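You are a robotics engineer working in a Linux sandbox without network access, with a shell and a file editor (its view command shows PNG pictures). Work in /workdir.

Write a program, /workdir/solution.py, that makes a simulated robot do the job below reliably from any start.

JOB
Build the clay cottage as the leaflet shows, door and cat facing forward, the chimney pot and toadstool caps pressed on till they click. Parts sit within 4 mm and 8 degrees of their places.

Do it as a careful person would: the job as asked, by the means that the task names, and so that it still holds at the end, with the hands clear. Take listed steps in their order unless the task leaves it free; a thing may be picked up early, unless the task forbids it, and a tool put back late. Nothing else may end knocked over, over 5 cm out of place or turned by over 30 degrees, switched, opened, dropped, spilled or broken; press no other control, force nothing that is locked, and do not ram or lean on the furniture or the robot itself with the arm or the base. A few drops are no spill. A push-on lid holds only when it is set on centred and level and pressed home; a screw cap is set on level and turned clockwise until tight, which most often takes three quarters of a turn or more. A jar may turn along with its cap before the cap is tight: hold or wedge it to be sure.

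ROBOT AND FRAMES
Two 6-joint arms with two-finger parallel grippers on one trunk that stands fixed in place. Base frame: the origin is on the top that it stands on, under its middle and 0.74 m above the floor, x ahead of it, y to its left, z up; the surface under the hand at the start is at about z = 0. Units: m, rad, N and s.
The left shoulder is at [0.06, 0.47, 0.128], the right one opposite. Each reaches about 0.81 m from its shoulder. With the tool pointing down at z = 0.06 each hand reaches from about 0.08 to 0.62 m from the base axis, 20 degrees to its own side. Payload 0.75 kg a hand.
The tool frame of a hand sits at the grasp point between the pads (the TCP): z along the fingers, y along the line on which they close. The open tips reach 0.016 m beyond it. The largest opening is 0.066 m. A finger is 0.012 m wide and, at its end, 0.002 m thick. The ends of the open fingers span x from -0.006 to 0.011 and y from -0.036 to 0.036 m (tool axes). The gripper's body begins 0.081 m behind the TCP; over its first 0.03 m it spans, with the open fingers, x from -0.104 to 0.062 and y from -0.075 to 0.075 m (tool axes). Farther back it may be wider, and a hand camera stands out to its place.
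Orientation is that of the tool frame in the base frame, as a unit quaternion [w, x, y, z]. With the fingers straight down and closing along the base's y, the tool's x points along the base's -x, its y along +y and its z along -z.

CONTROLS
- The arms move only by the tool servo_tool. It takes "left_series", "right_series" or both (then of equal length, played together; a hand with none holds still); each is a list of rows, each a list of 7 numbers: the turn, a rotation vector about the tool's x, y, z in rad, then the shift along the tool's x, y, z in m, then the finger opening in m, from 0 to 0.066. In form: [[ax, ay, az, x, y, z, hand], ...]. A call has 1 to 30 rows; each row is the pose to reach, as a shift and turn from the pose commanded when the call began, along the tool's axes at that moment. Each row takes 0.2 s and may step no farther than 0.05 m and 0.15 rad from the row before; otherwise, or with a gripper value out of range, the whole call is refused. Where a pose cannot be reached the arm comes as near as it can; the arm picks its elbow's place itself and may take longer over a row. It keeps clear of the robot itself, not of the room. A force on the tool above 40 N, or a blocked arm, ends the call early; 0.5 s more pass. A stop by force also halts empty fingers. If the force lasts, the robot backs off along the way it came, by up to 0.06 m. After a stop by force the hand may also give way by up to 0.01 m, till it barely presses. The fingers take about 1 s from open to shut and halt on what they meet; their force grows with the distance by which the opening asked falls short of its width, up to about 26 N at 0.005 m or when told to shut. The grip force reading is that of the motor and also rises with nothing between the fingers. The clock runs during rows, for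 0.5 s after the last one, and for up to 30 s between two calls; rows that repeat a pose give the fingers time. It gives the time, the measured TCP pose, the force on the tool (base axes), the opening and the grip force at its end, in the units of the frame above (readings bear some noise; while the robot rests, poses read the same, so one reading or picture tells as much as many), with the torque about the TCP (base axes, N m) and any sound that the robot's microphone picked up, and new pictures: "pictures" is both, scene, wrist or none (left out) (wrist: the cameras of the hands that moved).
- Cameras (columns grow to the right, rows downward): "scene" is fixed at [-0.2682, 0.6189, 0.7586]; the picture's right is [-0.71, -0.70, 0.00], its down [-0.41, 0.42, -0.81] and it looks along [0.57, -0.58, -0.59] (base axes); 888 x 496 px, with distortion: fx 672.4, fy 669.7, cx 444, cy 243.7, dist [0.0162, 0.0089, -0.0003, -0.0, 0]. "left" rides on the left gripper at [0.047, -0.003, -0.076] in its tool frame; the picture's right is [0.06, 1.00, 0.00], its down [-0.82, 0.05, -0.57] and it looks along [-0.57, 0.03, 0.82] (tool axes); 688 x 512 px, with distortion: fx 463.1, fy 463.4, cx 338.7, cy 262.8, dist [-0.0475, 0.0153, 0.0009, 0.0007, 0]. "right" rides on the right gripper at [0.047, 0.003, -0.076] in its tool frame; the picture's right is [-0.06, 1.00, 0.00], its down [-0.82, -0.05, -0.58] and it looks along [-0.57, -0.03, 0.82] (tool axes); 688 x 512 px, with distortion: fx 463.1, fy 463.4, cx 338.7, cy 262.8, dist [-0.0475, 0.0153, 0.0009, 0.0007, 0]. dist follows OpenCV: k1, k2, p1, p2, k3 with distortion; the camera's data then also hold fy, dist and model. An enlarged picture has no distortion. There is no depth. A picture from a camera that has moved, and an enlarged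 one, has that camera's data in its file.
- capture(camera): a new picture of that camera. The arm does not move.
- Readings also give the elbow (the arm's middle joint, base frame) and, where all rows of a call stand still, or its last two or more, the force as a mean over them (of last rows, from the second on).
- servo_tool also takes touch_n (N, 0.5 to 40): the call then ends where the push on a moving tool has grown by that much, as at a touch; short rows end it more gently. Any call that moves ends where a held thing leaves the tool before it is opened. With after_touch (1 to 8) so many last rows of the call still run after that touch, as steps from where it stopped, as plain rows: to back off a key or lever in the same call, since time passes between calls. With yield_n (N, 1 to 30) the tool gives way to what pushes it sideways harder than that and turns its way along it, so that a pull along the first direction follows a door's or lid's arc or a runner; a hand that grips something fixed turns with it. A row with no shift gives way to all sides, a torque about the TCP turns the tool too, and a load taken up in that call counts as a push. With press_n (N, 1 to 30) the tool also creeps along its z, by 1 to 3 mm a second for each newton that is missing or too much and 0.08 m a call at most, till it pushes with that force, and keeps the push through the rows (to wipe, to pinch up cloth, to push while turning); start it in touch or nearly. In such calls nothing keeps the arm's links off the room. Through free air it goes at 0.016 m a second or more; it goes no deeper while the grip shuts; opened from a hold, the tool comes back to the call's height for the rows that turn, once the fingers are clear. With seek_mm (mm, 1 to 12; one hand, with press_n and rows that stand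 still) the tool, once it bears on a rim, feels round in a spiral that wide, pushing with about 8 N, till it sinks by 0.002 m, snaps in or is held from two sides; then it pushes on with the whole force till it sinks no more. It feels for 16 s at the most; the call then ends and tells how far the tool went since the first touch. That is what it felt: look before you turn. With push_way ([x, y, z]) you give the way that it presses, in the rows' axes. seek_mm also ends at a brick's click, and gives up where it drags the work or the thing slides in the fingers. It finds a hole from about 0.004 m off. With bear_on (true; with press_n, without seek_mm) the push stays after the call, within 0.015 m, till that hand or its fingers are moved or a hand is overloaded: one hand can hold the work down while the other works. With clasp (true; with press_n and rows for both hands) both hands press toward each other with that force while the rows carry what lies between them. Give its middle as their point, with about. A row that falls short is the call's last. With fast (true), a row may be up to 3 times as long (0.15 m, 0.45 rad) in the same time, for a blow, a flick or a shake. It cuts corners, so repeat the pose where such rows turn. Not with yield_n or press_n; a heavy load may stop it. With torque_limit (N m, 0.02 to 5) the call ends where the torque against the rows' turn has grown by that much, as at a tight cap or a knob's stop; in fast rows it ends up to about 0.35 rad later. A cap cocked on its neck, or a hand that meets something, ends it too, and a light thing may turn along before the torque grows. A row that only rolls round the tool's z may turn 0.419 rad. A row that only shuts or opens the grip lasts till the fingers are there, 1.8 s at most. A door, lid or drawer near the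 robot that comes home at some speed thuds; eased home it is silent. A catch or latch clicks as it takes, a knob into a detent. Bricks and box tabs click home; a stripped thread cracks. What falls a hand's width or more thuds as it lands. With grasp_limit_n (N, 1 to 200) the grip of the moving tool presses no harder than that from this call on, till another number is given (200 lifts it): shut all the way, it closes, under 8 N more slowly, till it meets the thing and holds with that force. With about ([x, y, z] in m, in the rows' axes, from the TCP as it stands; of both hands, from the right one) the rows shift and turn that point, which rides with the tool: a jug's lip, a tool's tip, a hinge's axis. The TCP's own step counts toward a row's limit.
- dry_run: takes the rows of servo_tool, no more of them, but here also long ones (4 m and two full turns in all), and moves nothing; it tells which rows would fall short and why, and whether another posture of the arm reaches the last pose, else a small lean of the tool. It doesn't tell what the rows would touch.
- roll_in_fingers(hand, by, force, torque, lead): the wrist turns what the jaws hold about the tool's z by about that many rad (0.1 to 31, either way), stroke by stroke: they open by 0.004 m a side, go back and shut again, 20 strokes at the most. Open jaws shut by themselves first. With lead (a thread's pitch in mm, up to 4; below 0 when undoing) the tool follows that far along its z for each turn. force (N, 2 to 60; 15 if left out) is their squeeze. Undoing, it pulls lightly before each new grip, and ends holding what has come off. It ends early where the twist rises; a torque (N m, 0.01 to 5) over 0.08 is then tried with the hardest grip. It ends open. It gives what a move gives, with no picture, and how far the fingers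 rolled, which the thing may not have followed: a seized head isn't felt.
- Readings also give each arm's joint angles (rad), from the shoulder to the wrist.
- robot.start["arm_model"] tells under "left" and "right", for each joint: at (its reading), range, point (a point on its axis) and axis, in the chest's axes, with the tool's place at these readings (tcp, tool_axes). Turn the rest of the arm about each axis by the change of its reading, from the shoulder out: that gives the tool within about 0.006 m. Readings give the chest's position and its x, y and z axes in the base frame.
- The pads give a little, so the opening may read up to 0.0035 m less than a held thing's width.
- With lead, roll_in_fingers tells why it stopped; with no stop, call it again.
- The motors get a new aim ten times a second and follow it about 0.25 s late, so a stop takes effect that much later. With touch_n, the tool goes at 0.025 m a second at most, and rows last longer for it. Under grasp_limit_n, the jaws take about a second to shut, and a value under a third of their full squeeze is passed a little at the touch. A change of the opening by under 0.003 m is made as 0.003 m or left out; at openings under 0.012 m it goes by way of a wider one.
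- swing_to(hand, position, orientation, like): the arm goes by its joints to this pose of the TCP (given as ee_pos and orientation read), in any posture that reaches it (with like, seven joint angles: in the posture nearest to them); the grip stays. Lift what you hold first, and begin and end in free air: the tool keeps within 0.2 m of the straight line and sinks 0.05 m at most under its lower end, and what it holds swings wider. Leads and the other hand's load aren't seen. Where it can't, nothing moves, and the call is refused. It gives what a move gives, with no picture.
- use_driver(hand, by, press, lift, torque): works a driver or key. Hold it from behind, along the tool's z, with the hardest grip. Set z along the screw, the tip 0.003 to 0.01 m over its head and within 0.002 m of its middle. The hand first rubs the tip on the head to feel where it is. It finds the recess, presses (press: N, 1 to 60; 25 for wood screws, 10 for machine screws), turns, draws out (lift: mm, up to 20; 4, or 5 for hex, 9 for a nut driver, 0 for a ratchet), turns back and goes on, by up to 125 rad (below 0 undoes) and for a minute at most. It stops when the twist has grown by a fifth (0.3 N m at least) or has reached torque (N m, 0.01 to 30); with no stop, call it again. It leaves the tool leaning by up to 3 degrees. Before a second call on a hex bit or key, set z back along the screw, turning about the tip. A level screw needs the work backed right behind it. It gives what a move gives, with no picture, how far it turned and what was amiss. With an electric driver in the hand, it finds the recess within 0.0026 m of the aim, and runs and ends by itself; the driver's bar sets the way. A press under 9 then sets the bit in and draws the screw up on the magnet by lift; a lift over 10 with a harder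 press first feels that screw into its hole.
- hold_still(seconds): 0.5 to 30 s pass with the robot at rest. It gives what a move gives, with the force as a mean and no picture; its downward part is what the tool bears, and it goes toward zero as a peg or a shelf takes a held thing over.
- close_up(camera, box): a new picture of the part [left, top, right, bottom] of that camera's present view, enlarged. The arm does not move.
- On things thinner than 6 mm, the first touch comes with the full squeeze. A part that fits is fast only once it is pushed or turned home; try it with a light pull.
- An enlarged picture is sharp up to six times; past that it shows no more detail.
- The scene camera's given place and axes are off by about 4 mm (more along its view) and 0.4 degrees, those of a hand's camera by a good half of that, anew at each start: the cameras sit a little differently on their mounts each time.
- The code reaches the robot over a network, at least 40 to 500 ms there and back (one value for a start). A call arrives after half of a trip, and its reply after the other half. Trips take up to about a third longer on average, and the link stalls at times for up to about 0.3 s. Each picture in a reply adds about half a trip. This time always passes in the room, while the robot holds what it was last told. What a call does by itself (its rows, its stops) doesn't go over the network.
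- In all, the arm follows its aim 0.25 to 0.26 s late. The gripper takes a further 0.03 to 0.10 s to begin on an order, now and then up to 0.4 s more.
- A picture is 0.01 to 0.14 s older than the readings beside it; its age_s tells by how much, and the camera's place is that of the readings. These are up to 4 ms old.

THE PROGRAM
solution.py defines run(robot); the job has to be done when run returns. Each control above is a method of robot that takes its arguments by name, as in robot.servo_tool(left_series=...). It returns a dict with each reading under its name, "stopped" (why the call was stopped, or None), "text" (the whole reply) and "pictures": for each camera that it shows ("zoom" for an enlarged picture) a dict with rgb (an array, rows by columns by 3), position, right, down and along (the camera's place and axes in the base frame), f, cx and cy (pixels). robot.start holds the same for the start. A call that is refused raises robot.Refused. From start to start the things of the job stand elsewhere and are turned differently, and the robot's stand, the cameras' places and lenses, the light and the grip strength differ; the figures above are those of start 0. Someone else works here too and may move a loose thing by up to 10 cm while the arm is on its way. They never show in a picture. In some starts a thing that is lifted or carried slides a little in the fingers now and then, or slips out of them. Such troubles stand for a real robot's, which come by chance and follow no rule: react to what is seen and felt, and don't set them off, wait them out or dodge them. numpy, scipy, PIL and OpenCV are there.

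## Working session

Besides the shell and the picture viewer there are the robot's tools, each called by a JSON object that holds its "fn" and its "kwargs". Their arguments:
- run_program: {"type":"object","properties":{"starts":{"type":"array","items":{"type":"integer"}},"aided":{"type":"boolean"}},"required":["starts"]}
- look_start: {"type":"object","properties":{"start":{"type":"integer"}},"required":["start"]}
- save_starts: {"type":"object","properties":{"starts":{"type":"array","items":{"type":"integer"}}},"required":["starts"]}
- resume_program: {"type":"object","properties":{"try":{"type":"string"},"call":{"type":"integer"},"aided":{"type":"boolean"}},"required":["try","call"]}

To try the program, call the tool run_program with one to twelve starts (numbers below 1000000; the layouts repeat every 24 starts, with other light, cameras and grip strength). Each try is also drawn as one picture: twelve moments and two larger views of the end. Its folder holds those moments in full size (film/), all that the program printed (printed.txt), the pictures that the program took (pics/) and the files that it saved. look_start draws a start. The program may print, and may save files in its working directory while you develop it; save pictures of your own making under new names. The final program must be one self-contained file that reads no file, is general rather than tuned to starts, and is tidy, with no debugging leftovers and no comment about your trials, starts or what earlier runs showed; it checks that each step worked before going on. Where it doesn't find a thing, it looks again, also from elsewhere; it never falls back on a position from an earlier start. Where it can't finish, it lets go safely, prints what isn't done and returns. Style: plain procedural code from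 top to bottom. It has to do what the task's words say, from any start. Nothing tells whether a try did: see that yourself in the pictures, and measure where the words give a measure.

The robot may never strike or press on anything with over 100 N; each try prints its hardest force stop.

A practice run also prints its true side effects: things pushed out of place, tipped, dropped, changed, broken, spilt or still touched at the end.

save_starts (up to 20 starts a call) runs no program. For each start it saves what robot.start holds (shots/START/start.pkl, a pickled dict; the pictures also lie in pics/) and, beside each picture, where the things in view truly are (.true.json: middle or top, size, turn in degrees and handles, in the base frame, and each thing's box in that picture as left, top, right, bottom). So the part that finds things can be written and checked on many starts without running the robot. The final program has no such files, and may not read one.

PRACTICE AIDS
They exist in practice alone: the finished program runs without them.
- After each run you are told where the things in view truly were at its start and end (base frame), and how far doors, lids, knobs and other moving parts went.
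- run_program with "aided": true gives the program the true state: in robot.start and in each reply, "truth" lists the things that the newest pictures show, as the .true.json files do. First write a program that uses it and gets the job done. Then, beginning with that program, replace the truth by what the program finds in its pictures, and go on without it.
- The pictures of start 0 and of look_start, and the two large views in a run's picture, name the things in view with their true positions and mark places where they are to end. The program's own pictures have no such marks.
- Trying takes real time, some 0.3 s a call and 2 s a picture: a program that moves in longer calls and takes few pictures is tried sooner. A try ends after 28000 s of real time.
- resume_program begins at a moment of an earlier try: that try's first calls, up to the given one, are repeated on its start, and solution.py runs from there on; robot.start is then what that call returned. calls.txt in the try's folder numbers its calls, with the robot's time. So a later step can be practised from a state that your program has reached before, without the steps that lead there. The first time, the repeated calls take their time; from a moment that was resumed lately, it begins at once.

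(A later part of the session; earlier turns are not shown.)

```bash
cd /workdir; sed -n 1,520p dev/cottage.py
```

```text
"""Builds the clay cottage of the leaflet with two arms and their hand cameras.

The cameras survey the table, which also calibrates the arms. Each part is then looked at, picked up,
lined up over its place by sight, lowered in and checked. Poses are 4 x 4 matrices in metres; the
dimensions of the parts are written in millimetres.
"""
from contextlib import suppress
from itertools import product
from types import SimpleNamespace as Record

import cv2
import numpy as np
from numpy.linalg import inv, norm
from scipy.spatial import ConvexHull
from scipy.spatial.transform import Rotation

MM = 0.001
DEG = np.pi / 180
UP = np.array([0.0, 0.0, 1.0])


class Trouble(Exception):
    """A step did not work out."""


class NoWay(Trouble):
    """A hand cannot get to a pose."""


# ---------------------------------------------------------------- poses

def frame(rotation=np.eye(3), position=(0, 0, 0)):
    pose = np.eye(4)
    pose[:3, :3], pose[:3, 3] = rotation, position
    return pose


def shift(x=0.0, y=0.0, z=0.0):
    return frame(position=(x, y, z))


def turn(axis, angle):
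    i, j = {"x": (1, 2), "y": (2, 0), "z": (0, 1)}[axis]
    pose = np.eye(4)
    pose[i, i] = pose[j, j] = np.cos(angle)
    pose[i, j], pose[j, i] = -np.sin(angle), np.sin(angle)
    return pose


def twist(step):
    """The pose made of a shift and a rotation vector."""
    return frame(Rotation.from_rotvec(step[3:]).as_matrix(), step[:3])


def untwist(pose):
    return np.r_[pose[:3, 3], Rotation.from_matrix(pose[:3, :3]).as_rotvec()]


def adjoint(pose):
    """Carries a small twist from the frame of the pose to the frame that it is given in."""
    matrix = np.zeros((6, 6))
    matrix[:3, :3] = matrix[3:, 3:] = pose[:3, :3]
    matrix[:3, 3:] = np.cross(pose[:3, 3], pose[:3, :3].T).T
    return matrix


def carried(cov, pose):
    return adjoint(pose) @ cov @ adjoint(pose).T


def spread(*sigmas):
    """The covariance of a twist from three deviations in mm and three in degrees."""
    return np.diag(np.r_[np.multiply(sigmas[:3], MM), np.multiply(sigmas[3:], DEG)] ** 2 + 1e-14)


def apply(pose, points):
    return points @ pose[:3, :3].T + pose[:3, 3]


def unit(vectors):
    return vectors / (norm(vectors, axis=-1, keepdims=True) + 1e-12)


def moved(pose, step):
    return frame(pose[:3, :3], pose[:3, 3] + step)


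def between(start, end, part):
    return start @ twist(untwist(inv(start) @ end) * part)


# ---------------------------------------------------------------- arm kinematics

SHOULDER = {"left": np.array([0.06, 0.47, 0.128]), "right": np.array([0.06, -0.47, 0.128])}
JOINT_SIGNS = {"left": np.array([-1, 1, 1, -1, 1, -1]), "right": np.ones(6)}
UPPER_ARM, FOREARM, WRIST_TO_TCP = np.array([0.05955, 0, 0.3]), 0.3, 0.1997
JOINT_LOW = np.array([-3.0, -1.75, 0.30, -2.9, 0.20, -3.04])
JOINT_HIGH = np.array([3.0, 1.20, 3.05, 2.9, 2.15, 3.04])


def links(side, q):
    """The frames at the six joints and, last, of the tool."""
    waist = frame(position=SHOULDER[side]) @ turn("z", q[0])
    shoulder = waist @ turn("y", q[1])
    elbow = shoulder @ shift(*UPPER_ARM) @ turn("y", q[2])
    forearm = elbow @ shift(z=FOREARM) @ turn("z", q[3])
    wrist = forearm @ turn("y", q[4])
    hand = wrist @ turn("z", q[5])
    return waist, shoulder, elbow, forearm, wrist, hand, hand @ shift(z=WRIST_TO_TCP)


def forward(side, q):
    return links(side, q)[-1]


def jacobian(side, q):
    """The tool's shift and turn in base axes for a change of each joint."""
    *joints, tool = links(side, q)
    axes = np.array([joint[:3, k] for joint, k in zip(joints, (2, 1, 1, 2, 1, 2))])
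    levers = tool[:3, 3] - np.array([joint[:3, 3] for joint in joints])
    return np.c_[np.cross(axes, levers), axes].T


def inverse(side, tool):
    """The joint angles for a pose of the tool, with the elbow up; the arm is stretched if it is too far."""
    x, y, z = tool[:3, 3] - tool[:3, 2] * WRIST_TO_TCP - SHOULDER[side]
    upper, kink = norm(UPPER_ARM), np.arctan2(UPPER_ARM[0], UPPER_ARM[2])
    bend = np.arccos(np.clip((x * x + y * y + z * z - upper ** 2 - FOREARM ** 2) / (2 * upper * FOREARM), -1, 1))
    lean = np.arctan2(np.hypot(x, y), z) - np.arctan2(FOREARM * np.sin(bend), upper + FOREARM * np.cos(bend))
    waist = np.arctan2(y, x)
    rest = (turn("z", waist) @ turn("y", lean + bend)).T @ tool
    return np.array([waist, lean - kink, bend + kink, np.arctan2(rest[1, 2], rest[0, 2]),
                     np.arccos(np.clip(rest[2, 2], -1, 1)), np.arctan2(rest[2, 1], -rest[2, 0])])


def joint_room(q):
    return min(np.min(q - JOINT_LOW), np.min(JOINT_HIGH - q))


def pointing(position, heading=0.0, tilt=0.0):
    """A tool that points down, with its camera behind it as seen along the heading, tilted ahead."""
    return frame(position=position) @ turn("z", heading) @ turn("y", np.pi - tilt)


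# ---------------------------------------------------------------- shapes

def ring(x, y, z, radius, radius_y=None, corners=32):
    angles = np.arange(corners) * 2 * np.pi / corners
    return np.c_[x + radius * np.cos(angles), y + (radius_y or radius) * np.sin(angles), np.full(corners, z)]


def rect(x, y, z, length, width):
    return np.array([[x + a * length / 2, y + b * width / 2, z] for a, b in ((-1, -1), (1, -1), (1, 1), (-1, 1))])


def block(x, y, low, high, length, width, bevel=0.0):
    ends = [rect(x, y, z, length - 2 * bevel, width - 2 * bevel) for z in (low, high)]
    return np.vstack(ends + [rect(x, y, z, length - cut, width - 2 * bevel + cut)
                             for z in (low + bevel, high - bevel) for cut in (0, 2 * bevel) if bevel])


def lathe(x, y, profile, corners=32):
    return np.vstack([ring(x, y, z, radius, corners=corners) for radius, z in profile])


def rod(x, y, low, high, radius):
    return lathe(x, y, [(radius - 0.8, low), (radius, low + 0.8), (radius, high - 0.8), (radius - 0.8, high)])


def egg(x, y, z, a, b, c):
    return np.vstack([ring(x, y, z + c * np.sin(t), a * np.cos(t), b * np.cos(t), 16) for t in np.linspace(-1.4, 1.4, 9)])


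def on_face(points, y):
    """Stands a flat outline up in the plane at y."""
    return np.c_[points[:, 0], np.full(len(points), y), points[:, 1]]


def solid(corners, colour, creases=False):
    """The convex hull of corners given in mm. Its sharp edges show only if it has creases."""
    points = np.asarray(corners, float) * MM
    hull = ConvexHull(points)
    planes = hull.equations
    face, corner = np.divmod(np.arange(3 * len(planes)), 3)
    neighbour = hull.neighbors.ravel()
    bend = np.sum(planes[face, :3] * planes[neighbour, :3], 1)
    edge = (face < neighbour) & (bend < 0.99999)
    centre = (points.min(0) + points.max(0)) / 2
    return Record(points=points, colour=colour, flat=False, centre=centre, radius=norm(points - centre, axis=1).max(),
                  planes=planes[np.unique(planes.round(5), axis=0, return_index=True)[1]],
                  ends=np.c_[hull.simplices[face, (corner + 1) % 3], hull.simplices[face, (corner + 2) % 3]][edge],
                  sides=np.stack([planes[face[edge]], planes[neighbour[edge]]]), sharp=(bend[edge] < 0.6) & creases)


def mark(corners, colour, normal=UP):
    """A patch or the mouth of a hole: it shows in pictures but hides nothing."""
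    patch = solid(np.vstack([corners + np.multiply(normal, lift) for lift in (0.02, 0.04)]), colour)
    patch.flat = True
    return patch


def skin(solids, pitch):
    """Points spread over the surface of the solids, about a pitch apart."""
    points = []
    for body in solids:
        if not body.flat:
            for a, b, c in body.points[ConvexHull(body.points).simplices]:
                steps = int(max(norm(a - b), norm(b - c), norm(c - a)) / pitch) + 1
                i, j = np.triu_indices(steps + 1)
                points.append(a + np.outer(i / steps, b - a) + np.outer((j - i) / steps, c - a))
    points = np.vstack(points)
    points = points[np.argsort(-norm(points - points.mean(0), axis=1))]
    return points[np.unique(np.floor(points / pitch), axis=0, return_index=True)[1]]


def fingers(opening):
    """The two fingertips and, behind them, the fingers' roots, in the tool's frame."""
    def section(side, z, back, front, inner, outer):
        return [[x, side * (opening / MM / 2 + y), z] for x, y in product((back, front), (inner, outer))]

    tips = [solid(section(s, 16, -1.2, 8.8, -0.2, 1.5) + section(s, -20, -14.2, 16, 3.4, 17.1), "black") for s in (-1, 1)]
    roots = [solid(section(s, -20, -14.2, 16, 3.4, 17.1) + section(s, -45, -24, 21, 4, 29), "black") for s in (-1, 1)]
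    bosses = [solid(section(s, -46, -24, 27, 3.5, 42) + section(s, -57, -30, 35, 3.5, 42)
                    + section(s, -64, -30, 35, 3.5, 42), "black") for s in (-1, 1)]
    return tips + roots + bosses


GRIPPER_BODY = [solid(block(2, 0, -106, -64, 68, 152), "black"), solid(block(-68, 0, -150, -88, 76, 56), "black"),
                solid(block(47, 0, -100, -66, 32, 44), "black"), solid(rod(0, 0, -235, -106, 50), "black")]
PINCH = np.array([3.8, 0, 16]) * MM  # the middle between the very tips of the fingers
PAD_OVERHANG = 1.5 * MM  # how much longer than this the fingers look from the side


# ---------------------------------------------------------------- the kit

def socket(holds, x, y, z, depth, heading=0, mouth=None, tight=0):
    """The place of a part's foot in its holder's frame, how deep it slides in, and how far it must then be pressed."""
    seat = shift(x * MM, y * MM, z * MM) @ turn("z", heading * DEG)
    return Record(holds=holds, seat=seat, depth=depth * MM, mouth=mouth, tight=tight * MM)


def hole(holds, x, y, heading, size, wall):
    """A socket in a board: round if it has one size, else oblong."""
    rim = ring(0, 0, 16, size[0] / 2) if len(size) == 1 else rect(0, 0, 16, *size)
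    return socket(holds, x, y, 5, 11, heading, mark(apply(shift(x, y) @ turn("z", heading * DEG), rim), "hole in " + wall))


def screwed_board(width, length):
    """A board and the brackets at its ends."""
    brackets = [solid(block(0, end * (length / 2 + 11), 0, 2, 24, 22), "steel") for end in (-1, 1)]
    return [solid(block(0, 0, 0, 16, width, length), "wood", True)] + brackets


def kind(solids, colour, symmetry=1, sockets=(), pitch=3):
    """A type of thing. Its symmetry is the number of headings in which it looks the same; 0 if it is round."""
    points = np.vstack([body.points for body in solids])
    return Record(solids=solids, colour=colour, symmetry=symmetry, sockets=list(sockets), skin=skin(solids, pitch * MM),
                  points=points, centre=(points.min(0) + points.max(0)) / 2, radius=norm(np.ptp(points, axis=0)) / 2)


def variants(sort, round_count=24):
    """The turns about its own axis that leave a part as it was."""
    count = sort.symmetry or round_count
    return [turn("z", 2 * np.pi * k / count) for k in range(count)]


def is_small(sort):
    return sort.radius < 0.06


def about_middle(sort, rotation):
    return shift(*sort.centre) @ rotation @ shift(*-sort.centre)


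def make_kinds():
    panel = solid(block(0, 0, 0, 68, 52, 6, 0.5), "cream")
    windows = [mark(on_face(ring(0, 42.4, 0, 14), 3 * side), "brown", (0, side, 0)) for side in (-1, 1)]
    arch = np.vstack([ring(0, 43, 0, 13), rect(0, 16, 0, 26, 2)])
    door = solid(np.vstack([on_face(arch, -3), on_face(arch, -4.5)]), "blue")
    fence = [solid(block(0, 0, 0, 12.7, 44, 6, 0.5), "white"), solid(block(0, 0, 22.4, 29.2, 40, 3), "white")]
    fence += [solid(block(x, 0, 12, 38, 7.7, 5.3, 0.6), "white") for x in (-18, -6, 6, 18)]
    roof = [solid(np.vstack([block(0, 0, 6.5, 11.6, 104, 104), rect(0, 0, 42.3, 104, 0.5)]), "red"),
            solid(block(0, 0, 38, 55.6, 100, 12, 0.7), "brown"), solid(block(36, 30, 15, 40.4, 20, 20, 0.7), "slate"),
            solid(rod(36, 30, 40, 49.6, 4), "slate"), solid(block(0, 0, 0, 7, 58, 58), "red")]
    cat = [solid(block(0, 0, 0, 13, 22, 18, 0.6), "slate"), solid(egg(0, -2, 41, 9.2, 7.9, 7.9), "orange"),
           solid(egg(0, 0, 24, 10, 8.6, 13), "orange"), solid(lathe(9, 6, [(2, 18), (2, 32)], 10), "orange"),
           solid(egg(0, -6.5, 24, 5.5, 3.2, 7), "white")]
    for side in (-1, 1):
        cat += [solid(lathe(5.6 * side, -2, [(3.2, 46), (0.2, 54)], 10), "orange"),
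                solid(egg(4.15 * side, -9.3, 43, 1.1, 1.1, 1.1), "black"),
                solid(egg(4.5 * side, -7, 15.5, 2.7, 2.7, 2.5), "white")]
    lawn_holes = [hole("light", -25, 15, 0, [38.8], "green")]
    lawn_holes += [hole("log", -25 + x, 15 + y, 0, [14.8], "green") for x, y in product((-36, 36), repeat=2)]
    lawn_holes += [hole(holds, x, y, heading, [52.8, 6.8], "green") for holds, x, y, heading in
                   (("door", -25, -21, 0), ("wall", -25, 51, 0), ("wall", -61, 15, 90), ("wall", 11, 15, 90))]
    lawn_holes += [hole("stem", x, y, 0, [14.8], "green") for x, y in ((72, 4), (60, 50))]
    lawn_holes += [hole("cat", 68, -50, 0, [22.8, 18.8], "green")]
    lawn_holes += [hole("fence", x, -62, 0, [44.8, 6.8], "green") for x in (-66, 16)]
    rack_holes = [hole(holds, 0, 34.3 * (k - 2.5), 0, [46.5 if holds == "fence" else 54.5, 8.5], "wood")
                  for k, holds in enumerate(("door", "wall", "wall", "wall", "fence", "fence"))]
    stand_holes = [hole("log" if y > -44 else None, x, y, 0, [16.5], "wood") for y in (44, 0, -44) for x in (-24, 24)]
    house_top, leaning = socket("roof", -25, 15, 66.5, 6.5), turn("y", 0.516)
    return {
        "lawn": kind([solid(block(0, 0, 0, 16, 196, 152), "green", True)], "green", 1, lawn_holes + [house_top], 5),
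        "rack": kind(screwed_board(80, 201), "wood", 1, rack_holes, 5),
        "stand": kind(screwed_board(88, 128), "wood", 1, stand_holes, 5),
        "leaflet": kind([solid(apply(leaning, block(2, 0, 0, 302, 4, 425)), "white")], "white", pitch=12),
        "light": kind([solid(rod(0, 0, 0, 19, 19), "white"),
                       solid(lathe(0, 0, [(3, 19), (4.7, 26), (0.4, 36)], 12), "yellow")], "white", 0),
        "log": kind([solid(rod(0, 0, 0, 68, 7), "brown")], "brown", 0),
        "wall": kind([panel] + windows, "cream", 2),
        "door": kind([panel, door], "cream"),
        "roof": kind(roof, "red", 1, [socket("pot", 36, 30, 40.4, 4.4, tight=4.6)]),
        "pot": kind([solid(lathe(0, 0, [(8.1, 0), (9, 0.9), (9, 10), (8, 21)]), "orange"),
                     solid(lathe(0, 0, [(8, 20.5), (9.5, 21.6), (9.5, 25.5), (9, 26)]), "orange")], "orange", 0),
        "stem": kind([solid(rod(0, 0, 0, 38, 7), "white"), solid(rod(0, 0, 37, 46, 3.9), "white")], "white", 0,
                     [socket("cap", 0, 0, 38, 4, tight=4)]),
        "cap": kind([solid(lathe(0, 0, [(16, 0), (16, 6), (14.6, 9), (12.7, 12), (9.2, 14.6), (5.2, 16.4), (2, 17.2)]), "red"),
                     mark(ring(0, 0, 0, 4.3), "hole in red", -UP)], "red", 0),
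        "cat": kind(cat, "orange"),
        "fence": kind(fence, "white", 2),
    }


KINDS = make_kinds()


# ---------------------------------------------------------------- fitting shapes to a picture

# For each colour, against that of the table: the middle and the spread of log(red / green) and of
# log(blue / green), and the range of log(brightness).
COLOURS = {
    "green": (-0.68, -0.55, 0.25, 0.25, -1.9, 0.6), "red": (1.05, 0.25, 0.42, 0.2, -2.0, 0.3),
    "orange": (0.68, -0.8, 0.2, 0.32, -1.5, 0.2), "brown": (0.3, -0.15, 0.14, 0.16, -1.9, -0.55),
    "wood": (0.22, -0.24, 0.08, 0.13, -0.9, 0.25), "cream": (0.0, -0.06, 0.05, 0.06, -0.7, 0.6),
    "white": (-0.01, 0.15, 0.06, 0.055, -0.45, 1.0), "slate": (-0.15, 0.17, 0.09, 0.1, -1.2, 0.05),
    "blue": (-0.65, 0.9, 0.35, 0.35, -2.0, 0.0), "yellow": (0.08, -0.35, 0.08, 0.18, -0.2, 0.6),
    "black": (0.0, 0.17, 0.3, 0.3, -4.0, -0.75), "steel": (-0.02, 0.18, 0.07, 0.09, -0.9, 1.2),
}


def tone(view, rgb):
    """Redness, blueness and brightness against the table's, and how near the colour is to being overexposed."""
    level = np.log((rgb + 6) / (view.table + 6))
    glare = np.clip((rgb.max(-1) - 232) / 18, 0, 1)
    return np.stack([level[..., 0] - level[..., 1], level[..., 2] - level[..., 1], level[..., 1], glare], -1)


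def likeness(tones, colour, shade=0.0):
    red, blue, red_spread, blue_spread, dark, bright = COLOURS[colour]
    off = ((tones[..., 0] - red) / red_spread) ** 2 + ((tones[..., 1] - blue) / blue_spread) ** 2
    off = off / (1 + 3 * tones[..., 3] + 2 * shade) + ((np.clip(tones[..., 2], dark - shade, bright) - tones[..., 2]) / 0.15) ** 2
    return 1 / (1 + (off / 3) ** 2)


def table_colour(rgb, guess):
    """The colour near the guess that fills much of the picture, or the guess if there is none."""
    pixels, colour = cv2.blur(rgb, (5, 5))[::6, ::6].reshape(-1, 3), guess
    for width in (0.12, 0.08, 0.05):
        off = abs(tone(Record(table=colour), pixels))
        alike = (off[:, 0] < width) & (off[:, 1] < width) & (off[:, 2] < 0.5)
        if alike.mean() < 0.08:
            return guess
        colour = np.median(pixels[alike], 0)
    return colour


def project(view, points):
    return points[..., :2] / np.maximum(points[..., 2:], 1e-3) * view.focal + view.centre


def sample(image, pixels, border=cv2.BORDER_REPLICATE):
    places = pixels.reshape(-1, pixels.shape[-2], 2).astype(np.float32)
    return cv2.remap(image, places, None, cv2.INTER_LINEAR, borderMode=border).reshape(pixels.shape[:-1] + image.shape[2:])


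def hidden(eye, points, body, grow=0.0):
    """Which of the points a solid hides from the eye."""
    rays = points - eye
    nearest = np.clip(rays @ (body.centre - eye) / np.sum(rays * rays, 1), 0, 1)
    near = np.flatnonzero(norm(eye + nearest[:, None] * rays - body.centre, axis=1) < body.radius + 2 * abs(grow))
    result = np.zeros(len(points), bool)
    if len(near):
        rate = rays[near] @ body.planes[:, :3].T
        rate[abs(rate) < 1e-12] = 1e-12
        crossing = -(body.planes[:, :3] @ eye + body.planes[:, 3] - grow) / rate
        result[near] = np.where(rate < 0, crossing, 0).max(1) < np.where(rate > 0, crossing, 1).min(1).clip(None, 1)
    return result


def outline(view, seen, solids, others, spacing, whole=False):
    """Points on the edges of a shape that show in the picture, with their outward normals there.

    Seen is the shape's pose in the camera's frame; others are such poses, with solids, of what may hide it.
    """
    eye, rows = inv(seen)[:3, 3], [np.zeros((0, 7))]
    for k, body in enumerate(solids):
        facing = body.sides[..., :3] @ eye + body.sides[..., 3] > 0
        corners, rim = apply(seen, body.points), facing[0] != facing[1]
        shown = (rim | (facing[0] & body.sharp)) & (corners[body.ends, 2] > 0.01).all(1)
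        if not shown.any():
            continue
        pixels, (a, b) = project(view, corners), body.ends[shown].T
        lengths = np.minimum(norm(pixels[b] - pixels[a], axis=1), 4000)
        pitch = spacing / 2.5 if body.colour.startswith("hole in ") else spacing
        marks = np.arange(pitch / 2, lengths.sum(), pitch)
        edge = np.searchsorted(np.cumsum(lengths), marks).clip(0, len(lengths) - 1)
        part, a, b = 1 - (np.cumsum(lengths)[edge] - marks) / lengths[edge], a[edge], b[edge]
        part = part * corners[a, 2] / (part * corners[a, 2] + (1 - part) * corners[b, 2])
        normals = unit(pixels[b] - pixels[a])[:, ::-1] * [1, -1]
        normals *= np.sign(np.sum(normals * (pixels[a] - project(view, apply(seen, body.centre))), 1) + 1e-9)[:, None]
        rows.append(np.c_[body.points[a] + part[:, None] * (body.points[b] - body.points[a]), normals,
                          np.full(len(a), k), rim[shown][edge]])
    rows = np.vstack(rows)
    total = len(rows)
    if total and not whole:
        rows = rows[sample(view.free, project(view, apply(seen, rows[:, :3])), cv2.BORDER_CONSTANT) > 0.99]
    points, normals, owner = rows[:, :3], rows[:, 3:5], rows[:, 5].astype(int)
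    colours = np.array([body.colour for body in solids])[owner]
    shown, inner = np.ones(len(rows), bool), rows[:, 6] == 0
    outward = np.c_[normals, np.zeros(len(rows))] @ seen[:3, :3] * apply(seen, points)[:, 2:] / view.focal
    beyond = eye + 3 * (points + 2.5 * outward - eye)
    for k, body in enumerate(solids):
        if not body.flat and len(solids) > 1:
            shown &= (owner == k) | ~hidden(eye, points, body, -1e-5)
            if (colours == body.colour).any():
                inner |= (owner != k) & (colours == body.colour) & hidden(eye, beyond, body)
    for pose, bodies in others:
        nearer = apply(inv(pose) @ seen, points + unit(eye - points) * 0.003)
        for body in bodies:
            if not body.flat:
                shown &= ~hidden(inv(pose)[:3, 3], nearer, body, 0.001)
    return Record(points=points[shown], normals=normals[shown], outward=outward[shown], colours=colours[shown],
                  inner=inner[shown], share=shown.sum() / max(total, 1))


def profiles(view, seen, line, reach):
    """How well each spot across each point of an outline suits as that edge, and the light there."""
    pixels = project(view, apply(seen, line.points))
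    across = pixels[:, None] + np.arange(-reach - 3, reach + 4)[:, None] * line.normals[:, None]
    along = line.normals[:, None, ::-1] * [1, -1]
    rgb = np.maximum(sum(sample(view.rgb, across + side * along) for side in (-1.3, 0, 1.3)) / 3, 0)
    tones = tone(view, rgb)
    inside, outside = (tones[:, :-6] + tones[:, 1:-5]) / 2, (tones[:, 6:] + tones[:, 5:-1]) / 2
    step = tones[:, 4:-2] - tones[:, 2:-4]
    contrast, fit = np.sqrt(step ** 2 @ [1.5, 1.5, 1, 0]), np.zeros(step.shape[:2])
    for colour in set(line.colours):
        k = line.colours == colour
        if colour.startswith("hole in "):
            darker = np.clip(step[k, :, 2] * 10, 0, 1) * np.clip((outside[k, :, 2] - inside[k, :, 2]) * 6, 0, 1)
            fit[k] = likeness(outside[k], colour.split()[-1]) * darker
        else:
            apart = np.where(line.inner[k, None], 0.6, 1 - 0.7 * likeness(outside[k], colour))
            fit[k] = (0.1 + 0.9 * likeness(inside[k], colour, view.shade)) * apart
    suits = contrast / (contrast + 0.15) * fit * (sample(view.free, across[:, 3:-3], cv2.BORDER_CONSTANT) > 0.99)
    return pixels, suits, (rgb / 255) ** 2.2


def edges(view, seen, line, reach):
    """The picture's best edge near each point of an outline, to a fraction of a pixel, and how well it suits."""
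    pixels, suits, light = profiles(view, seen, line, reach)
    rows = np.arange(len(pixels))[:, None]
    best = (suits * np.exp(-0.5 * (np.arange(-reach, reach + 1) / reach) ** 2)).argmax(1)[:, None]
    window = light[rows, best + np.arange(7)]
    window = window / (window.mean(1, keepdims=True) + 0.005)
    slope = np.sum(np.diff(window, axis=1) * (window[:, 4:6].mean(1) - window[:, 1:3].mean(1))[:, None], 2)
    slope = np.maximum(slope - 0.25 * slope[:, 1:5].max(1, keepdims=True), 0) * [0.3, 1, 1, 1, 1, 0.3] + 1e-9
    offset = best[:, 0] - reach + slope @ np.arange(-2.5, 3) / slope.sum(1)
    return pixels + line.normals * offset[:, None], suits[rows, best][:, 0]


def slopes(view, seen, line):
    """How far each point of an outline moves outward in the picture for a twist of the shape."""
    points = apply(seen, line.points)
    depth = -np.sum(line.normals * points[:, :2], 1) / points[:, 2]
    gradient = (np.c_[line.normals, depth] * view.focal / points[:, 2:]) @ seen[:3, :3]
    return np.c_[gradient, np.cross(line.points, gradient)]


def rough_fit(view, seen, line, cov):
    """The pose within the covariance that lays the outline on the most edges, by a narrowing random search."""
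    random, root = np.random.default_rng(0), np.linalg.cholesky(cov)
    effect = slopes(view, seen, line) @ root
    reach = int(np.clip(3 * np.percentile(norm(effect, axis=1), 80), 4, 45))
    suits = profiles(view, seen, line, reach)[1].astype(np.float32)
    trials = np.vstack([np.zeros(6), random.normal(size=(1500, 6))])
    for blur in np.geomspace(max(reach / 7, 1), 1, 4):
        soft = cv2.GaussianBlur(cv2.dilate(suits, np.ones((1, 2 * int(blur / 2) + 1))), (0, 1), blur)
        soft = np.pad(soft - soft.mean(1, keepdims=True), ((0, 0), (1, 1)))
        columns = np.clip(np.rint(trials @ effect.T) + reach + 1, 0, 2 * reach + 2).astype(int)
        worth = soft[np.arange(len(effect)), columns].mean(1) - 0.002 * np.sum(trials * trials, 1)
        best = trials[np.argsort(-worth)[:40]]
        scatter = inv(np.linalg.cholesky(4 * np.eye(6) + effect.T @ effect / len(effect) / (blur / 2) ** 2))
        trials = np.vstack([best, np.repeat(best, 20, 0) + random.normal(size=(800, 6)) @ scatter])
    return seen @ twist(root @ best[0])


def track(view, guess, solids, cov, others=(), spacing=4.0):
    """Fits a shape to the picture from a guess of its pose in the camera's frame; None if too little shows."""
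    line = outline(view, guess, solids, others, spacing * 1.5)
    if len(line.points) < 8:
        return None
    seen, prior = rough_fit(view, guess, line, cov), inv(cov)
    for reach in (5, 3, 2):
        line = outline(view, seen, solids, others, spacing)
        if len(line.points) < 12:
            return None
        found, suits = edges(view, seen, line, reach)
        for _ in range(4):
            misses = np.sum((found - project(view, apply(seen, line.points))) * line.normals, 1)
            effect, weights = slopes(view, seen, line), 0.3 * spacing * suits / (1 + (misses / (0.3 * reach)) ** 2)
            info, away = effect.T @ (effect * weights[:, None]), untwist(inv(guess) @ seen)
            pull = effect.T @ (weights * misses)
            step = np.linalg.solve(info + prior, pull - prior @ away)
            seen = seen @ twist(step)
    return Record(seen=seen, info=info, pull=pull - info @ step, cov=inv(info + prior), share=line.share, count=len(misses),
                  score=float(np.mean(suits * (abs(misses) < 1.2))))


def colour_match(view, seen, solids):
```

```bash
cd /workdir; sed -n 520,1000p dev/cottage.py
```

```text
def colour_match(view, seen, solids):
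    """How well the solids of a shape show their own colours in the picture; a small one counts as much as a large one."""
    eye, matches = inv(seen)[:3, 3], []
    for body in solids:
        points = body.centre + 0.6 * (body.points - body.centre)
        for other in solids:
            points = points if other is body or other.flat else points[~hidden(eye, points, other)]
        if len(points) > 3 and body.colour in COLOURS:
            matches.append(likeness(tone(view, sample(view.rgb, project(view, apply(seen, points)))), body.colour, 0.4).mean())
    return np.mean(matches) if matches else 0.0
# ---------------------------------------------------------------- the arms

WIDE_OPEN = 0.066
STIFFNESS = np.array([265, 265, 223, 100, 100, 100])  # N m / rad


def rotation_of(quaternion):
    return Rotation.from_quat(np.roll(quaternion, -1)).as_matrix()


def camera_of(picture):
    axes = np.array([picture["right"], picture["down"], picture["along"]]).T
    return frame(Rotation.from_matrix(axes).as_matrix(), picture["position"])


def new_arm(side, start):
    """An arm holds things like a board does, so it too has a holder and a pose in that holder's frame."""
    tool = frame(rotation_of(start[side + "_orientation"]), start[side + "_ee_pos"])
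    picture = start["pictures"][side]
    rgb = picture["rgb"].astype(np.float32)
    grey = np.median(rgb[:150, :, 1]) * np.array([0.95, 1, 0.86])
    mount = inv(tool) @ camera_of(picture)
    return Record(name="hand", side=side, holder=None, local=tool, q=None, offsets=np.zeros(6), mount=mount, aim=None,
                  trim=np.zeros(6), opening=WIDE_OPEN, asked=WIDE_OPEN, table=table_colour(rgb, grey),
                  load=None, parked=True, failures=[])


def note(bench, reply):
    """Takes in the readings of a reply. The tool's position refines the coarser joint angles."""
    bench.clicks += any(word in str(reply.get("heard")) for word in ("snap", "click"))
    for side, arm in bench.arms.items():
        q = np.delete(reply[side + "_joint angles"], 2) * JOINT_SIGNS[side]
        lever = jacobian(side, q)[:3]
        miss = np.array(reply[side + "_ee_pos"]) - forward(side, q)[:3, 3]
        arm.q = q + lever.T @ np.linalg.solve(lever @ lever.T + 0.03 * np.eye(3), miss)
        arm.local, arm.opening = forward(side, arm.q + arm.offsets), reply[side + "_grip_width"]


def lag(arm, q, way):
    """How far the joints come to rest beyond their aims: they sag with the reach, and trail by their friction."""
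    reach = norm(apply(forward(arm.side, q), -0.1 * UP)[:2] - SHOULDER[arm.side][:2])
    return (np.array([0, 50 * reach - 4, 7.3, 0, 0, 0]) - way * np.array([0.7, 24 * reach + 2, 5, 1.5, 1.5, 2.5])) * 1e-3


def arrive(bench, arm, aim, reply):
    """Takes in the reply to a move. After an early stop the motors' aim is known only roughly."""
    note(bench, reply)
    arm.aim = aim
    if reply["stopped"]:
        arm.aim = forward(arm.side, arm.q - lag(arm, arm.q, 0))
        raise Trouble("the " + arm.side + " hand was stopped: " + reply["stopped"])
    return reply


def swing(bench, arm, tool):
    """Goes by the joints to a pose in free air."""
    q = inverse(arm.side, tool) - arm.offsets
    q -= lag(arm, q, np.clip((q - arm.q) / 0.03, -1, 1))
    aim = forward(arm.side, q)
    arm.trim = 0.7 * arm.trim
    arrive(bench, arm, aim, bench.robot.swing_to(hand=arm.side, position=aim[:3, 3].tolist(),
                                                 orientation=np.roll(Rotation.from_matrix(aim[:3, :3]).as_quat(), 1).tolist(),
                                                 like=np.insert(q * JOINT_SIGNS[arm.side], 2, 0).tolist()))


def play(bench, arm, aims, **options):
    """Sends the motors through these aims, one in each row."""
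    rows = [np.r_[np.roll(untwist(inv(arm.aim) @ aim), 3), arm.asked].tolist() for aim in aims]
    return arrive(bench, arm, aims[-1], bench.robot.servo_tool(**{arm.side + "_series": rows}, **options))


def glide(bench, arm, goal, stride=0.02, free=True, **options):
    """Moves straight to a pose, leading each joint by its friction. In free air it learns that lead."""
    step = untwist(inv(arm.local) @ goal)
    rows = int(min(max(norm(step[:3]) / stride, norm(step[3:]) / 0.08), 26)) + 1
    path = np.array([inverse(arm.side, between(arm.local, goal, k / rows)) - arm.offsets for k in range(rows + 1)])
    ways = np.clip(np.diff(path, axis=0) * rows / 4e-4, -1, 1)
    aims = [forward(arm.side, q - lag(arm, q, way) + arm.trim) for q, way in zip(path[1:], ways)]
    reply = play(bench, arm, aims + aims[-1:] * 2, **options)
    if free:
        arm.trim = 0.97 * arm.trim + 0.35 * np.clip(path[-1] - arm.q, -0.008, 0.008)
    return reply


def seek(bench, arm):
    """Has the hand feel round for the hole on whose rim its load is about to bear, and then stop pushing."""
    note(bench, bench.robot.servo_tool(**{arm.side + "_series": [[0, 0, 0, 0, 0, 0, arm.asked]] * 3},
                                       press_n=4, seek_mm=4, push_way=(-arm.aim[2, :3]).tolist()))
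    swing(bench, arm, arm.local)


def set_fingers(bench, arm, opening, **options):
    arm.asked = float(np.clip(opening, 0, WIDE_OPEN))
    return play(bench, arm, [arm.aim], **options)


def view_of(arm, picture):
    """A picture without distortion, with its camera's pose and the part that the fingers leave free."""
    rgb = picture["rgb"]
    if "dist" in picture:
        lens, plain = [np.array([[picture["f"], 0, picture["cx"]], [0, picture[key], picture["cy"]], [0, 0, 1]])
                       for key in ("fy", "f")]
        maps = cv2.initUndistortRectifyMap(lens, np.array(picture["dist"], float), None, plain, rgb.shape[1::-1], cv2.CV_32FC1)
        rgb = cv2.remap(rgb, *maps, cv2.INTER_CUBIC, borderMode=cv2.BORDER_REPLICATE)
    rgb = rgb.astype(np.float32)
    view = Record(arm=arm, q=arm.q, pose=arm.local @ arm.mount, rgb=rgb, table=table_colour(rgb, arm.table), maps={}, shade=0.0,
                  focal=picture["f"], centre=np.array([picture["cx"], picture["cy"]]), free=np.ones(rgb.shape[:2], np.float32))
    view.free = uncovered(view, [(inv(arm.mount), fingers(arm.opening))], 3)
    return view


def uncovered(view, shapes, margin):
    """The free part of a picture without these shapes, given by their poses in the camera's frame."""
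    free = view.free.copy()
    for seen, solids in shapes:
        for body in solids:
            points = apply(seen, body.points)
            if points[:, 2].min() > 0.003:
                hull = cv2.convexHull(project(view, points).clip(-3e4, 3e4).astype(np.int32))
                cv2.fillConvexPoly(free, hull, 0)
                cv2.polylines(free, [hull], True, 0, 2 * margin + 1)
    return free


def snap(bench, arm):
    return view_of(arm, play(bench, arm, [arm.aim], pictures="wrist")["pictures"][arm.side])


def enlarge(bench, view, point, times):
    """A closer picture of a point of the present view."""
    size = np.array(view.rgb.shape[1::-1])
    corner = np.clip(project(view, apply(inv(view.pose), point)) - size / times / 2, 0, size - size / times)
    reply = bench.robot.close_up(camera=view.arm.side, box=np.r_[corner, corner + size / times].astype(int).tolist())
    return Record(**{**vars(view_of(view.arm, reply["pictures"]["zoom"])), "table": view.table})


# ---------------------------------------------------------------- the things on the table

WORK_AREA = np.array([[-0.12, -0.62], [0.66, 0.42]])
CAMERA_SCATTER = spread(0.5, 0.5, 0.5, 0.15, 0.15, 0.15)  # of a calibrated camera from one pose to the next
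SEATED = spread(1, 1, 1, 1.5, 1.5, 1.5)  # of a part about a roomy seat
SNUG = spread(0.4, 0.4, 0.3, 0.6, 0.6, 0.6)  # of a part about its seat in the cottage
STEADY = (0.35, 0.15, 0.35, 0.3, 0.4, 0.3)  # the deviations of a part that has not moved in the fingers
GOOD_FIT = 0.27
STORES = ("rack", "stand")


def good(fit):
    return fit is not None and fit.score > GOOD_FIT


def pose_of(thing):
    return thing.local if thing.holder is None else pose_of(thing.holder) @ thing.local


def middle_of(thing):
    return apply(pose_of(thing), thing.kind.centre)


def the(bench, name):
    return next(thing for thing in bench.things if thing.name == name)


def base_of(thing):
    """The thing on the table that carries this one."""
    return thing if thing.holder is None else base_of(thing.holder)


def family(bench, thing):
    """A thing and all that it holds."""
    return [thing] + [member for part in bench.things if part.holder is thing for member in family(bench, part)]


def new_thing(bench, name, local, holder=None, seat=None):
    thing = Record(name=name, kind=KINDS[name], holder=holder, local=local, seat=seat, floor=0.0,
                   lost=False, known_way_round=False, clicked=False, misfits=[])
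    bench.things.append(thing)
    return thing


def is_held(bench, part):
    return any(arm.load is part for arm in bench.arms.values())


def lose(thing):
    """Notes that a thing is not where it was, and has to be looked for."""
    thing.holder, thing.local, thing.seat, thing.lost = None, pose_of(thing), None, True


def empty_sockets(bench, thing):
    filled = [id(part.seat) for part in bench.things if part.holder is thing]
    return [place for place in thing.kind.sockets if id(place) not in filled]


def shape_of(bench, thing):
    """Its solids and the mouths of its empty holes."""
    return thing.kind.solids + [place.mouth for place in empty_sockets(bench, thing) if place.mouth]


def placed(body, pose):
    return Record(**{**vars(body), "points": apply(pose, body.points), "centre": apply(pose, body.centre),
                     "planes": body.planes @ inv(pose), "sides": body.sides @ inv(pose)})


def assembly(bench, thing):
    """The shape of a thing with all that it holds."""
    parts = [part for part in bench.things if part.holder is thing]
    return shape_of(bench, thing) + [placed(body, part.local) for part in parts for body in assembly(bench, part)]


def stocked(name):
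    """The solids of a thing as it comes: the rack and the stand are full."""
    solids = list(KINDS[name].solids)
    for place in KINDS[name].sockets:
        parts = KINDS[place.holds].solids if place.holds and name in STORES else []
        solids += [placed(body, place.seat) for body in parts] or ([place.mouth] if place.mouth else [])
    return solids


def in_front(bench, view, *ignored):
    """Poses in the camera's frame and solids of all that might hide a thing."""
    hands = [(inv(view.pose) @ arm.local, fingers(arm.opening) + GRIPPER_BODY) for arm in bench.arms.values()
             if arm is not view.arm and not arm.parked]
    return hands + [(inv(view.pose) @ pose_of(thing), thing.kind.solids) for thing in bench.things
                    if not thing.lost and not any(thing is other for other in ignored)]


def colour_map(view, colour):
    if "tones" not in view.maps:
        view.maps["tones"] = tone(view, cv2.GaussianBlur(view.rgb, (0, 0), 1.0).clip(0))
    if colour not in view.maps:
        view.maps[colour] = likeness(view.maps["tones"], colour).astype(np.float32)
    return view.maps[colour]


def patches(view, free, name):
    """Places on the table under the patches that have the colour and about the size of such a thing."""
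    sort = KINDS[name]
    mask = cv2.morphologyEx(((colour_map(view, sort.colour) > 0.5) * free).astype(np.uint8), cv2.MORPH_OPEN, np.ones((3, 3)))
    _, _, stats, centres = cv2.connectedComponentsWithStats(cv2.morphologyEx(mask, cv2.MORPH_CLOSE, np.ones((5, 5))))
    sizes, places = np.sort(np.ptp(sort.points, axis=0)), []
    for area, centre in zip(stats[1:, cv2.CC_STAT_AREA], centres[1:]):
        ray = view.pose[:3, :3] @ np.r_[(centre - view.centre) / view.focal, 1]
        depth = (sort.centre[2] - view.pose[2, 3]) / min(ray[2], -1e-3)
        place, area = view.pose[:3, 3] + ray * depth, area * (depth / view.focal) ** 2
        least = 0.3 * sizes[0] * sizes[1] if is_small(sort) else 0.04 * sizes[1] * sizes[2]
        if least < area < 2 * sizes[1] * sizes[2] and np.all((place[:2] > WORK_AREA[0]) & (place[:2] < WORK_AREA[1])):
            places.append((area, place[:2]))
    return [place for _, place in sorted(places, key=lambda item: -item[0])[:6]]


def contrast(view, free, solids, pose, steps, pitch):
    """For each step of a shape from a pose, how far its colours lie inside its outline and not outside; and its outline's size."""
    seen = inv(view.pose) @ pose
    scale = view.focal / max(apply(seen, solids[0].centre)[2], 0.05)
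    line = outline(view, seen, solids, [], max(5.0, solids[0].radius * scale / 12), whole=True)
    offsets, worth = (steps @ view.pose[:3, :3]).astype(np.float32), np.zeros(len(steps))
    for colour in set(line.colours) & set(COLOURS) - {"cream"}:
        k = (line.colours == colour) & ~line.inner
        if k.any():
            image, across = np.dstack([colour_map(view, colour), free]), max(2.0, 0.8 * pitch * scale) * line.outward[k]
            sides = [apply(seen, line.points[k] + side * across).astype(np.float32) for side in (-1, 1)]
            inside, outside = [sample(image, project(view, offsets[:, None] + points), cv2.BORDER_CONSTANT) for points in sides]
            worth += np.sum((inside[..., 0] - outside[..., 0] - 0.15) * inside[..., 1] * outside[..., 1], 1)
    return worth, max(len(line.points), 1)


def slide(view, free, solids, pose, reach, pitch):
    """Slides a shape over the table to where it stands out best in the picture."""
    steps = np.array([(x, y, 0) for x, y in product(np.arange(-reach, reach + pitch / 2, pitch), repeat=2)])
    worth, size = contrast(view, free, solids, pose, steps, pitch)
    return worth.max() / size, moved(pose, steps[worth.argmax()])


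def resting_poses(name, fallen):
    """The ways in which a thing may rest on the table, with its middle over the origin."""
    sort = KINDS[name]
    leans = [turn("y", np.pi / 2)] if name == "pot" and not fallen else [np.eye(4)]
    if fallen:
        leans += [turn("y", np.pi / 2)] if sort.symmetry == 0 else [turn("x", np.pi / 2), turn("x", -np.pi / 2)]
    poses = []
    for lean in leans:
        middle = apply(lean, sort.centre)
        rest = moved(lean, -np.r_[middle[:2], apply(lean, sort.points)[:, 2].min()])
        headings = 1 if sort.symmetry == 0 and lean[2, 2] ** 2 > 0.5 else 18 if is_small(sort) else 36
        poses += [turn("z", 2 * np.pi * k / headings) @ rest for k in (range(-2, 3) if name == "leaflet" else range(headings))]
    return poses


def doubt(view, pose, sliding, turning, camera=CAMERA_SCATTER):
    """The covariance of a pose as seen, for a thing that may be so many mm and degrees off on the table."""
    upright = frame(pose[:3, :3].T)
    return carried(spread(sliding, sliding, 0.6, 0.3, 0.3, turning), upright) + carried(camera, inv(pose) @ view.pose)


def search(bench, view, name, solids, camera=CAMERA_SCATTER):
    """All that looks like such a thing in a picture, apart from the things already known."""
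    sort, others = KINDS[name], in_front(bench, view)
    free, found = uncovered(view, others, 3), []
    reach, steps, turning = (0.4 * sort.radius, 4, 8) if is_small(sort) else (sort.radius, 12, 3)
    for place in patches(view, free, name):
        rests = [moved(rest, np.r_[place, 0]) for rest in resting_poses(name, False)]
        tried, fits = [], []
        rough = [slide(view, free, solids, rest, reach, reach / steps) for rest in rests]
        for worth, pose in sorted(rough, key=lambda item: -item[0]):
            if worth > 0.04 and len(tried) < 4 and all(np.trace(pose[:3, :3].T @ other[:3, :3]) < 2.7 for other in tried):
                tried.append(pose)
                if not is_small(sort):
                    finer = [slide(view, free, solids, pose @ turn("z", k * 3.3 * DEG), reach / 6, reach / 30) for k in (-1, 0, 1)]
                    pose = max(finer, key=lambda item: item[0])[1]
                fits.append(track(view, inv(view.pose) @ pose, solids, doubt(view, pose, 2.5, turning, camera), others))
        fits = [fit for fit in fits if good(fit) and fit.share > 0.15]
        found += sorted(fits, key=lambda fit: -fit.score * fit.count ** 0.5)[:1]
    return found


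def on_table(pose, sort, floor=0.0):
    """The nearest pose in which the thing rests squarely on the table, or on a top at this height."""
    axis = np.argmax(abs(pose[2, :3]))
    up = pose[:3, axis] * np.sign(pose[2, axis])
    rotation = Rotation.from_rotvec(np.cross(up, UP)).as_matrix() @ pose[:3, :3]
    if sort.symmetry == 0 and axis < 2:
        rotation = (turn("z", np.arctan2(pose[1, 2], pose[0, 2])) @ turn("y", np.pi / 2))[:3, :3]
    middle = apply(pose, sort.centre) - rotation @ sort.centre
    return frame(rotation, np.r_[middle[:2], floor - (sort.points @ rotation[2]).min()])


def calibrate(bench, sightings):
    """Fits the arms' joint offsets, the cameras' mounts and the things' places to the sightings."""
    things = list({id(seen.thing): seen.thing for seen in sightings}.values())
    column = {id(owner): 12 * k for k, owner in enumerate(bench.arms.values())}
    column.update({id(thing): 24 + 3 * k for k, thing in enumerate(things)})
    for tolerance in (30, 10, 4, 3, 3):
        normal, pull = np.eye(24 + 3 * len(things)), np.zeros(24 + 3 * len(things))
        for arm in bench.arms.values():
            k = column[id(arm)]
            normal[k:k + 6, k:k + 6], pull[k:k + 6] = np.eye(6) / 0.03 ** 2, -arm.offsets / 0.03 ** 2
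            normal[k + 6:k + 12, k + 6:k + 12] = inv(arm.mount_cov)
            pull[k + 6:k + 12] = -inv(arm.mount_cov) @ untwist(inv(arm.first_mount) @ arm.mount)
        for seen in sightings:
            arm, pose = seen.view.arm, seen.thing.local
            tool = forward(arm.side, seen.view.q + arm.offsets)
            expected = inv(tool @ arm.mount) @ pose
            effect = np.c_[-adjoint(inv(pose) @ shift(*tool[:3, 3])) @ jacobian(arm.side, seen.view.q + arm.offsets),
                           -adjoint(inv(expected)), adjoint(frame(pose[:3, :3].T))[:, [0, 1, 5]]]
            keep = inv(np.eye(6) + seen.fit.info @ carried(CAMERA_SCATTER, inv(expected)))
            miss = untwist(inv(seen.fit.seen) @ expected)
            info, force = keep @ seen.fit.info, keep @ (seen.fit.pull - seen.fit.info @ miss)
            seen.misfit = np.sqrt(max(miss @ info @ miss, 0))
            weight = 1 / (1 + (seen.misfit / tolerance) ** 2)
            columns = np.r_[column[id(arm)] + np.arange(12), column[id(seen.thing)] + np.arange(3)]
            normal[np.ix_(columns, columns)] += weight * effect.T @ info @ effect
            pull[columns] += weight * effect.T @ force
        step = np.linalg.solve(normal, pull)
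        for arm in bench.arms.values():
            k = column[id(arm)]
            arm.offsets, arm.mount = arm.offsets + step[k:k + 6], arm.mount @ twist(step[k + 6:k + 12])
            arm.local, arm.cov = forward(arm.side, arm.q + arm.offsets), inv(normal)[k:k + 12, k:k + 12]
        for thing in things:
            x, y, heading = step[column[id(thing)]:][:3]
            thing.local = frame(turn("z", heading)[:3, :3] @ thing.local[:3, :3], thing.local[:3, 3] + [x, y, 0])


def calibrate_mount(arm, view):
    """The fingertips show where the camera really sits on the hand."""
    seen, whole = inv(arm.mount), Record(**{**vars(view), "free": np.ones_like(view.free)})
    whole.free[330:] = 0
    fit = track(whole, seen, fingers(arm.opening)[:2], carried(spread(2.5, 2.5, 3, 0.2, 0.2, 0.2), arm.mount))
    arm.mount_cov = spread(2.5, 2.5, 3, 0.2, 0.2, 0.2)
    if good(fit):
        arm.mount, arm.mount_cov = inv(fit.seen), carried(fit.cov + spread(0.3, 0.2, 0.3, 0, 0, 0), fit.seen)
    arm.first_mount, arm.cov = arm.mount, np.diag(np.r_[np.full(6, 0.025 ** 2), np.diag(arm.mount_cov)])


def camera_doubt(view):
    """Brings a picture's pose up to date with the calibration, and tells how uncertain it still is."""
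    arm = view.arm
    tool = forward(arm.side, view.q + arm.offsets)
    view.pose = tool @ arm.mount
    effect = np.c_[adjoint(inv(view.pose) @ shift(*tool[:3, 3])) @ jacobian(arm.side, view.q + arm.offsets), np.eye(6)]
    return effect @ arm.cov @ effect.T + CAMERA_SCATTER


def slid_along(bench, views, view, fit):
    """The leaflet is too long for one picture: moves its fit along its length to where all the pictures show its ends."""
    pose, solids = view.pose @ fit.seen, KINDS["leaflet"].solids
    steps = np.outer(np.arange(-0.2, 0.2, 0.003), pose[:3, 1])
    worth = sum(contrast(other, uncovered(other, in_front(bench, other), 3), solids, pose, steps, 0.003)[0] for other in views)
    pose = moved(pose, steps[worth.argmax()])
    return track(view, inv(view.pose) @ pose, solids, doubt(view, pose, 2, 1), in_front(bench, view)) or fit


def sight_again(bench, views, sightings):
    """Adds the other sightings of the thing sighted last, from the nearest picture on, calibrating as it goes."""
    first, thing = sightings[-1].view, sightings[-1].thing
    for view in sorted(views, key=lambda view: (view.arm is not first.arm, norm(view.pose[:3, 3] - first.pose[:3, 3])))[1:]:
        calibrate(bench, sightings)
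        camera = camera_doubt(view)
        cov = doubt(view, thing.local, 2, 1, camera)
        fit = track(view, inv(view.pose) @ thing.local, stocked(thing.name), cov, in_front(bench, view, thing))
        if good(fit) and fit.share > 0.15:
            sightings.append(Record(view=view, thing=thing, fit=fit))


def take_stock(bench, views, name, count, sightings):
    """Finds so many things of a kind in the pictures, and adds all sightings of them."""
    fits = []
    for view in sorted(views, key=lambda view: -colour_map(view, KINDS[name].colour).sum()):
        fits += [(view, fit) for fit in search(bench, view, name, stocked(name), camera=camera_doubt(view))]
        if count == 1 and any(fit.score > 0.42 and fit.share > 0.5 for _, fit in fits):
            break
    for view, fit in sorted(fits, key=lambda item: -item[1].score * item[1].share ** 0.5):
        known = [thing for thing in bench.things if thing.name == name]
        fit = slid_along(bench, views, view, fit) if name == "leaflet" and not known else fit
        pose = on_table(view.pose @ fit.seen, KINDS[name])
        if len(known) < count and all(norm(thing.local[:2, 3] - pose[:2, 3]) > 0.03 for thing in known):
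            thing = new_thing(bench, name, pose)
            sightings.append(Record(view=view, thing=thing, fit=fit))
            sight_again(bench, views, sightings)
            for place in thing.kind.sockets if name in STORES else ():
                if place.holds:
                    new_thing(bench, place.holds, place.seat, thing, place)
    for view in views:
        view.maps.pop(KINDS[name].colour, None)


def shaded(view, shade=0.4):
    """The picture, for a part that may be in the shade of a hand."""
    return Record(**{**vars(view), "shade": shade})


def locate(bench, view, thing, sliding=2.0, turning=1.5):
    """Fits a thing that stands on the table to a picture, if need be with all that it holds; None if too little shows."""
    pose, members = thing.local if thing.floor is None else on_table(thing.local, thing.kind, thing.floor), family(bench, thing)
    view, guess, cov = shaded(view, 0.4 * is_small(thing.kind)), inv(view.pose) @ pose, doubt(view, pose, sliding, turning)
    fit = track(view, guess, shape_of(bench, thing), cov, in_front(bench, view, thing))
    fits = [fit] if fit and fit.count > 60 else []
    if len(members) > 1 and not (fits and fit.score > 0.45):
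        fit = track(view, guess, assembly(bench, thing), cov, in_front(bench, view, *members))
    fits += [fit] if fit and fit.count > 30 else []
    return max(fits, key=lambda fit: fit.score, default=None)


def offset(part, local):
    """The twist about its middle by which a part at this pose in its holder is off its place."""
    place = moved(part.seat.seat, part.seat.tight * (not part.clicked) * UP)
    return min((untwist(shift(*-part.kind.centre) @ inv(place @ spin) @ local @ shift(*part.kind.centre))
                for spin in variants(part.kind, 360)), key=lambda step: norm(step[3:]))


def out_of_place(part, local):
    """The roof is not keyed and can be centred again, so it is held to closer limits."""
    wrong, (aside, angle) = offset(part, local), (2.4, 4) if part.name == "roof" else (3.5, 7)
    return norm(wrong[:2]) > aside * MM or norm(wrong[:3]) > 3.8 * MM or norm(wrong[3:]) > angle * DEG


def fit_part(bench, view, part, local, cov):
    guess = inv(view.pose) @ pose_of(part.holder) @ local
    return track(shaded(view), guess, part.kind.solids, cov, in_front(bench, view, part), 3.0)


def observe_part(bench, view, part):
    """Looks for a part in its holder and returns the best fit. In a snug seat it can only be in place or well out of it."""
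    snug = part.name != "roof" and part.holder.name not in STORES
    fit = fit_part(bench, view, part, part.local, SNUG) if snug else None
    if not good(fit):
        roomy = spread(2.5, 2.5, 0.6, 0.7, 0.7, 3) if part.name == "roof" else SEATED * (4 if snug else 1)
        fit = fit_part(bench, view, part, part.local, roomy)
        if good(fit):
            local = inv(pose_of(part.holder)) @ view.pose @ fit.seen
            part.local = local if not snug or out_of_place(part, local) else part.local
```

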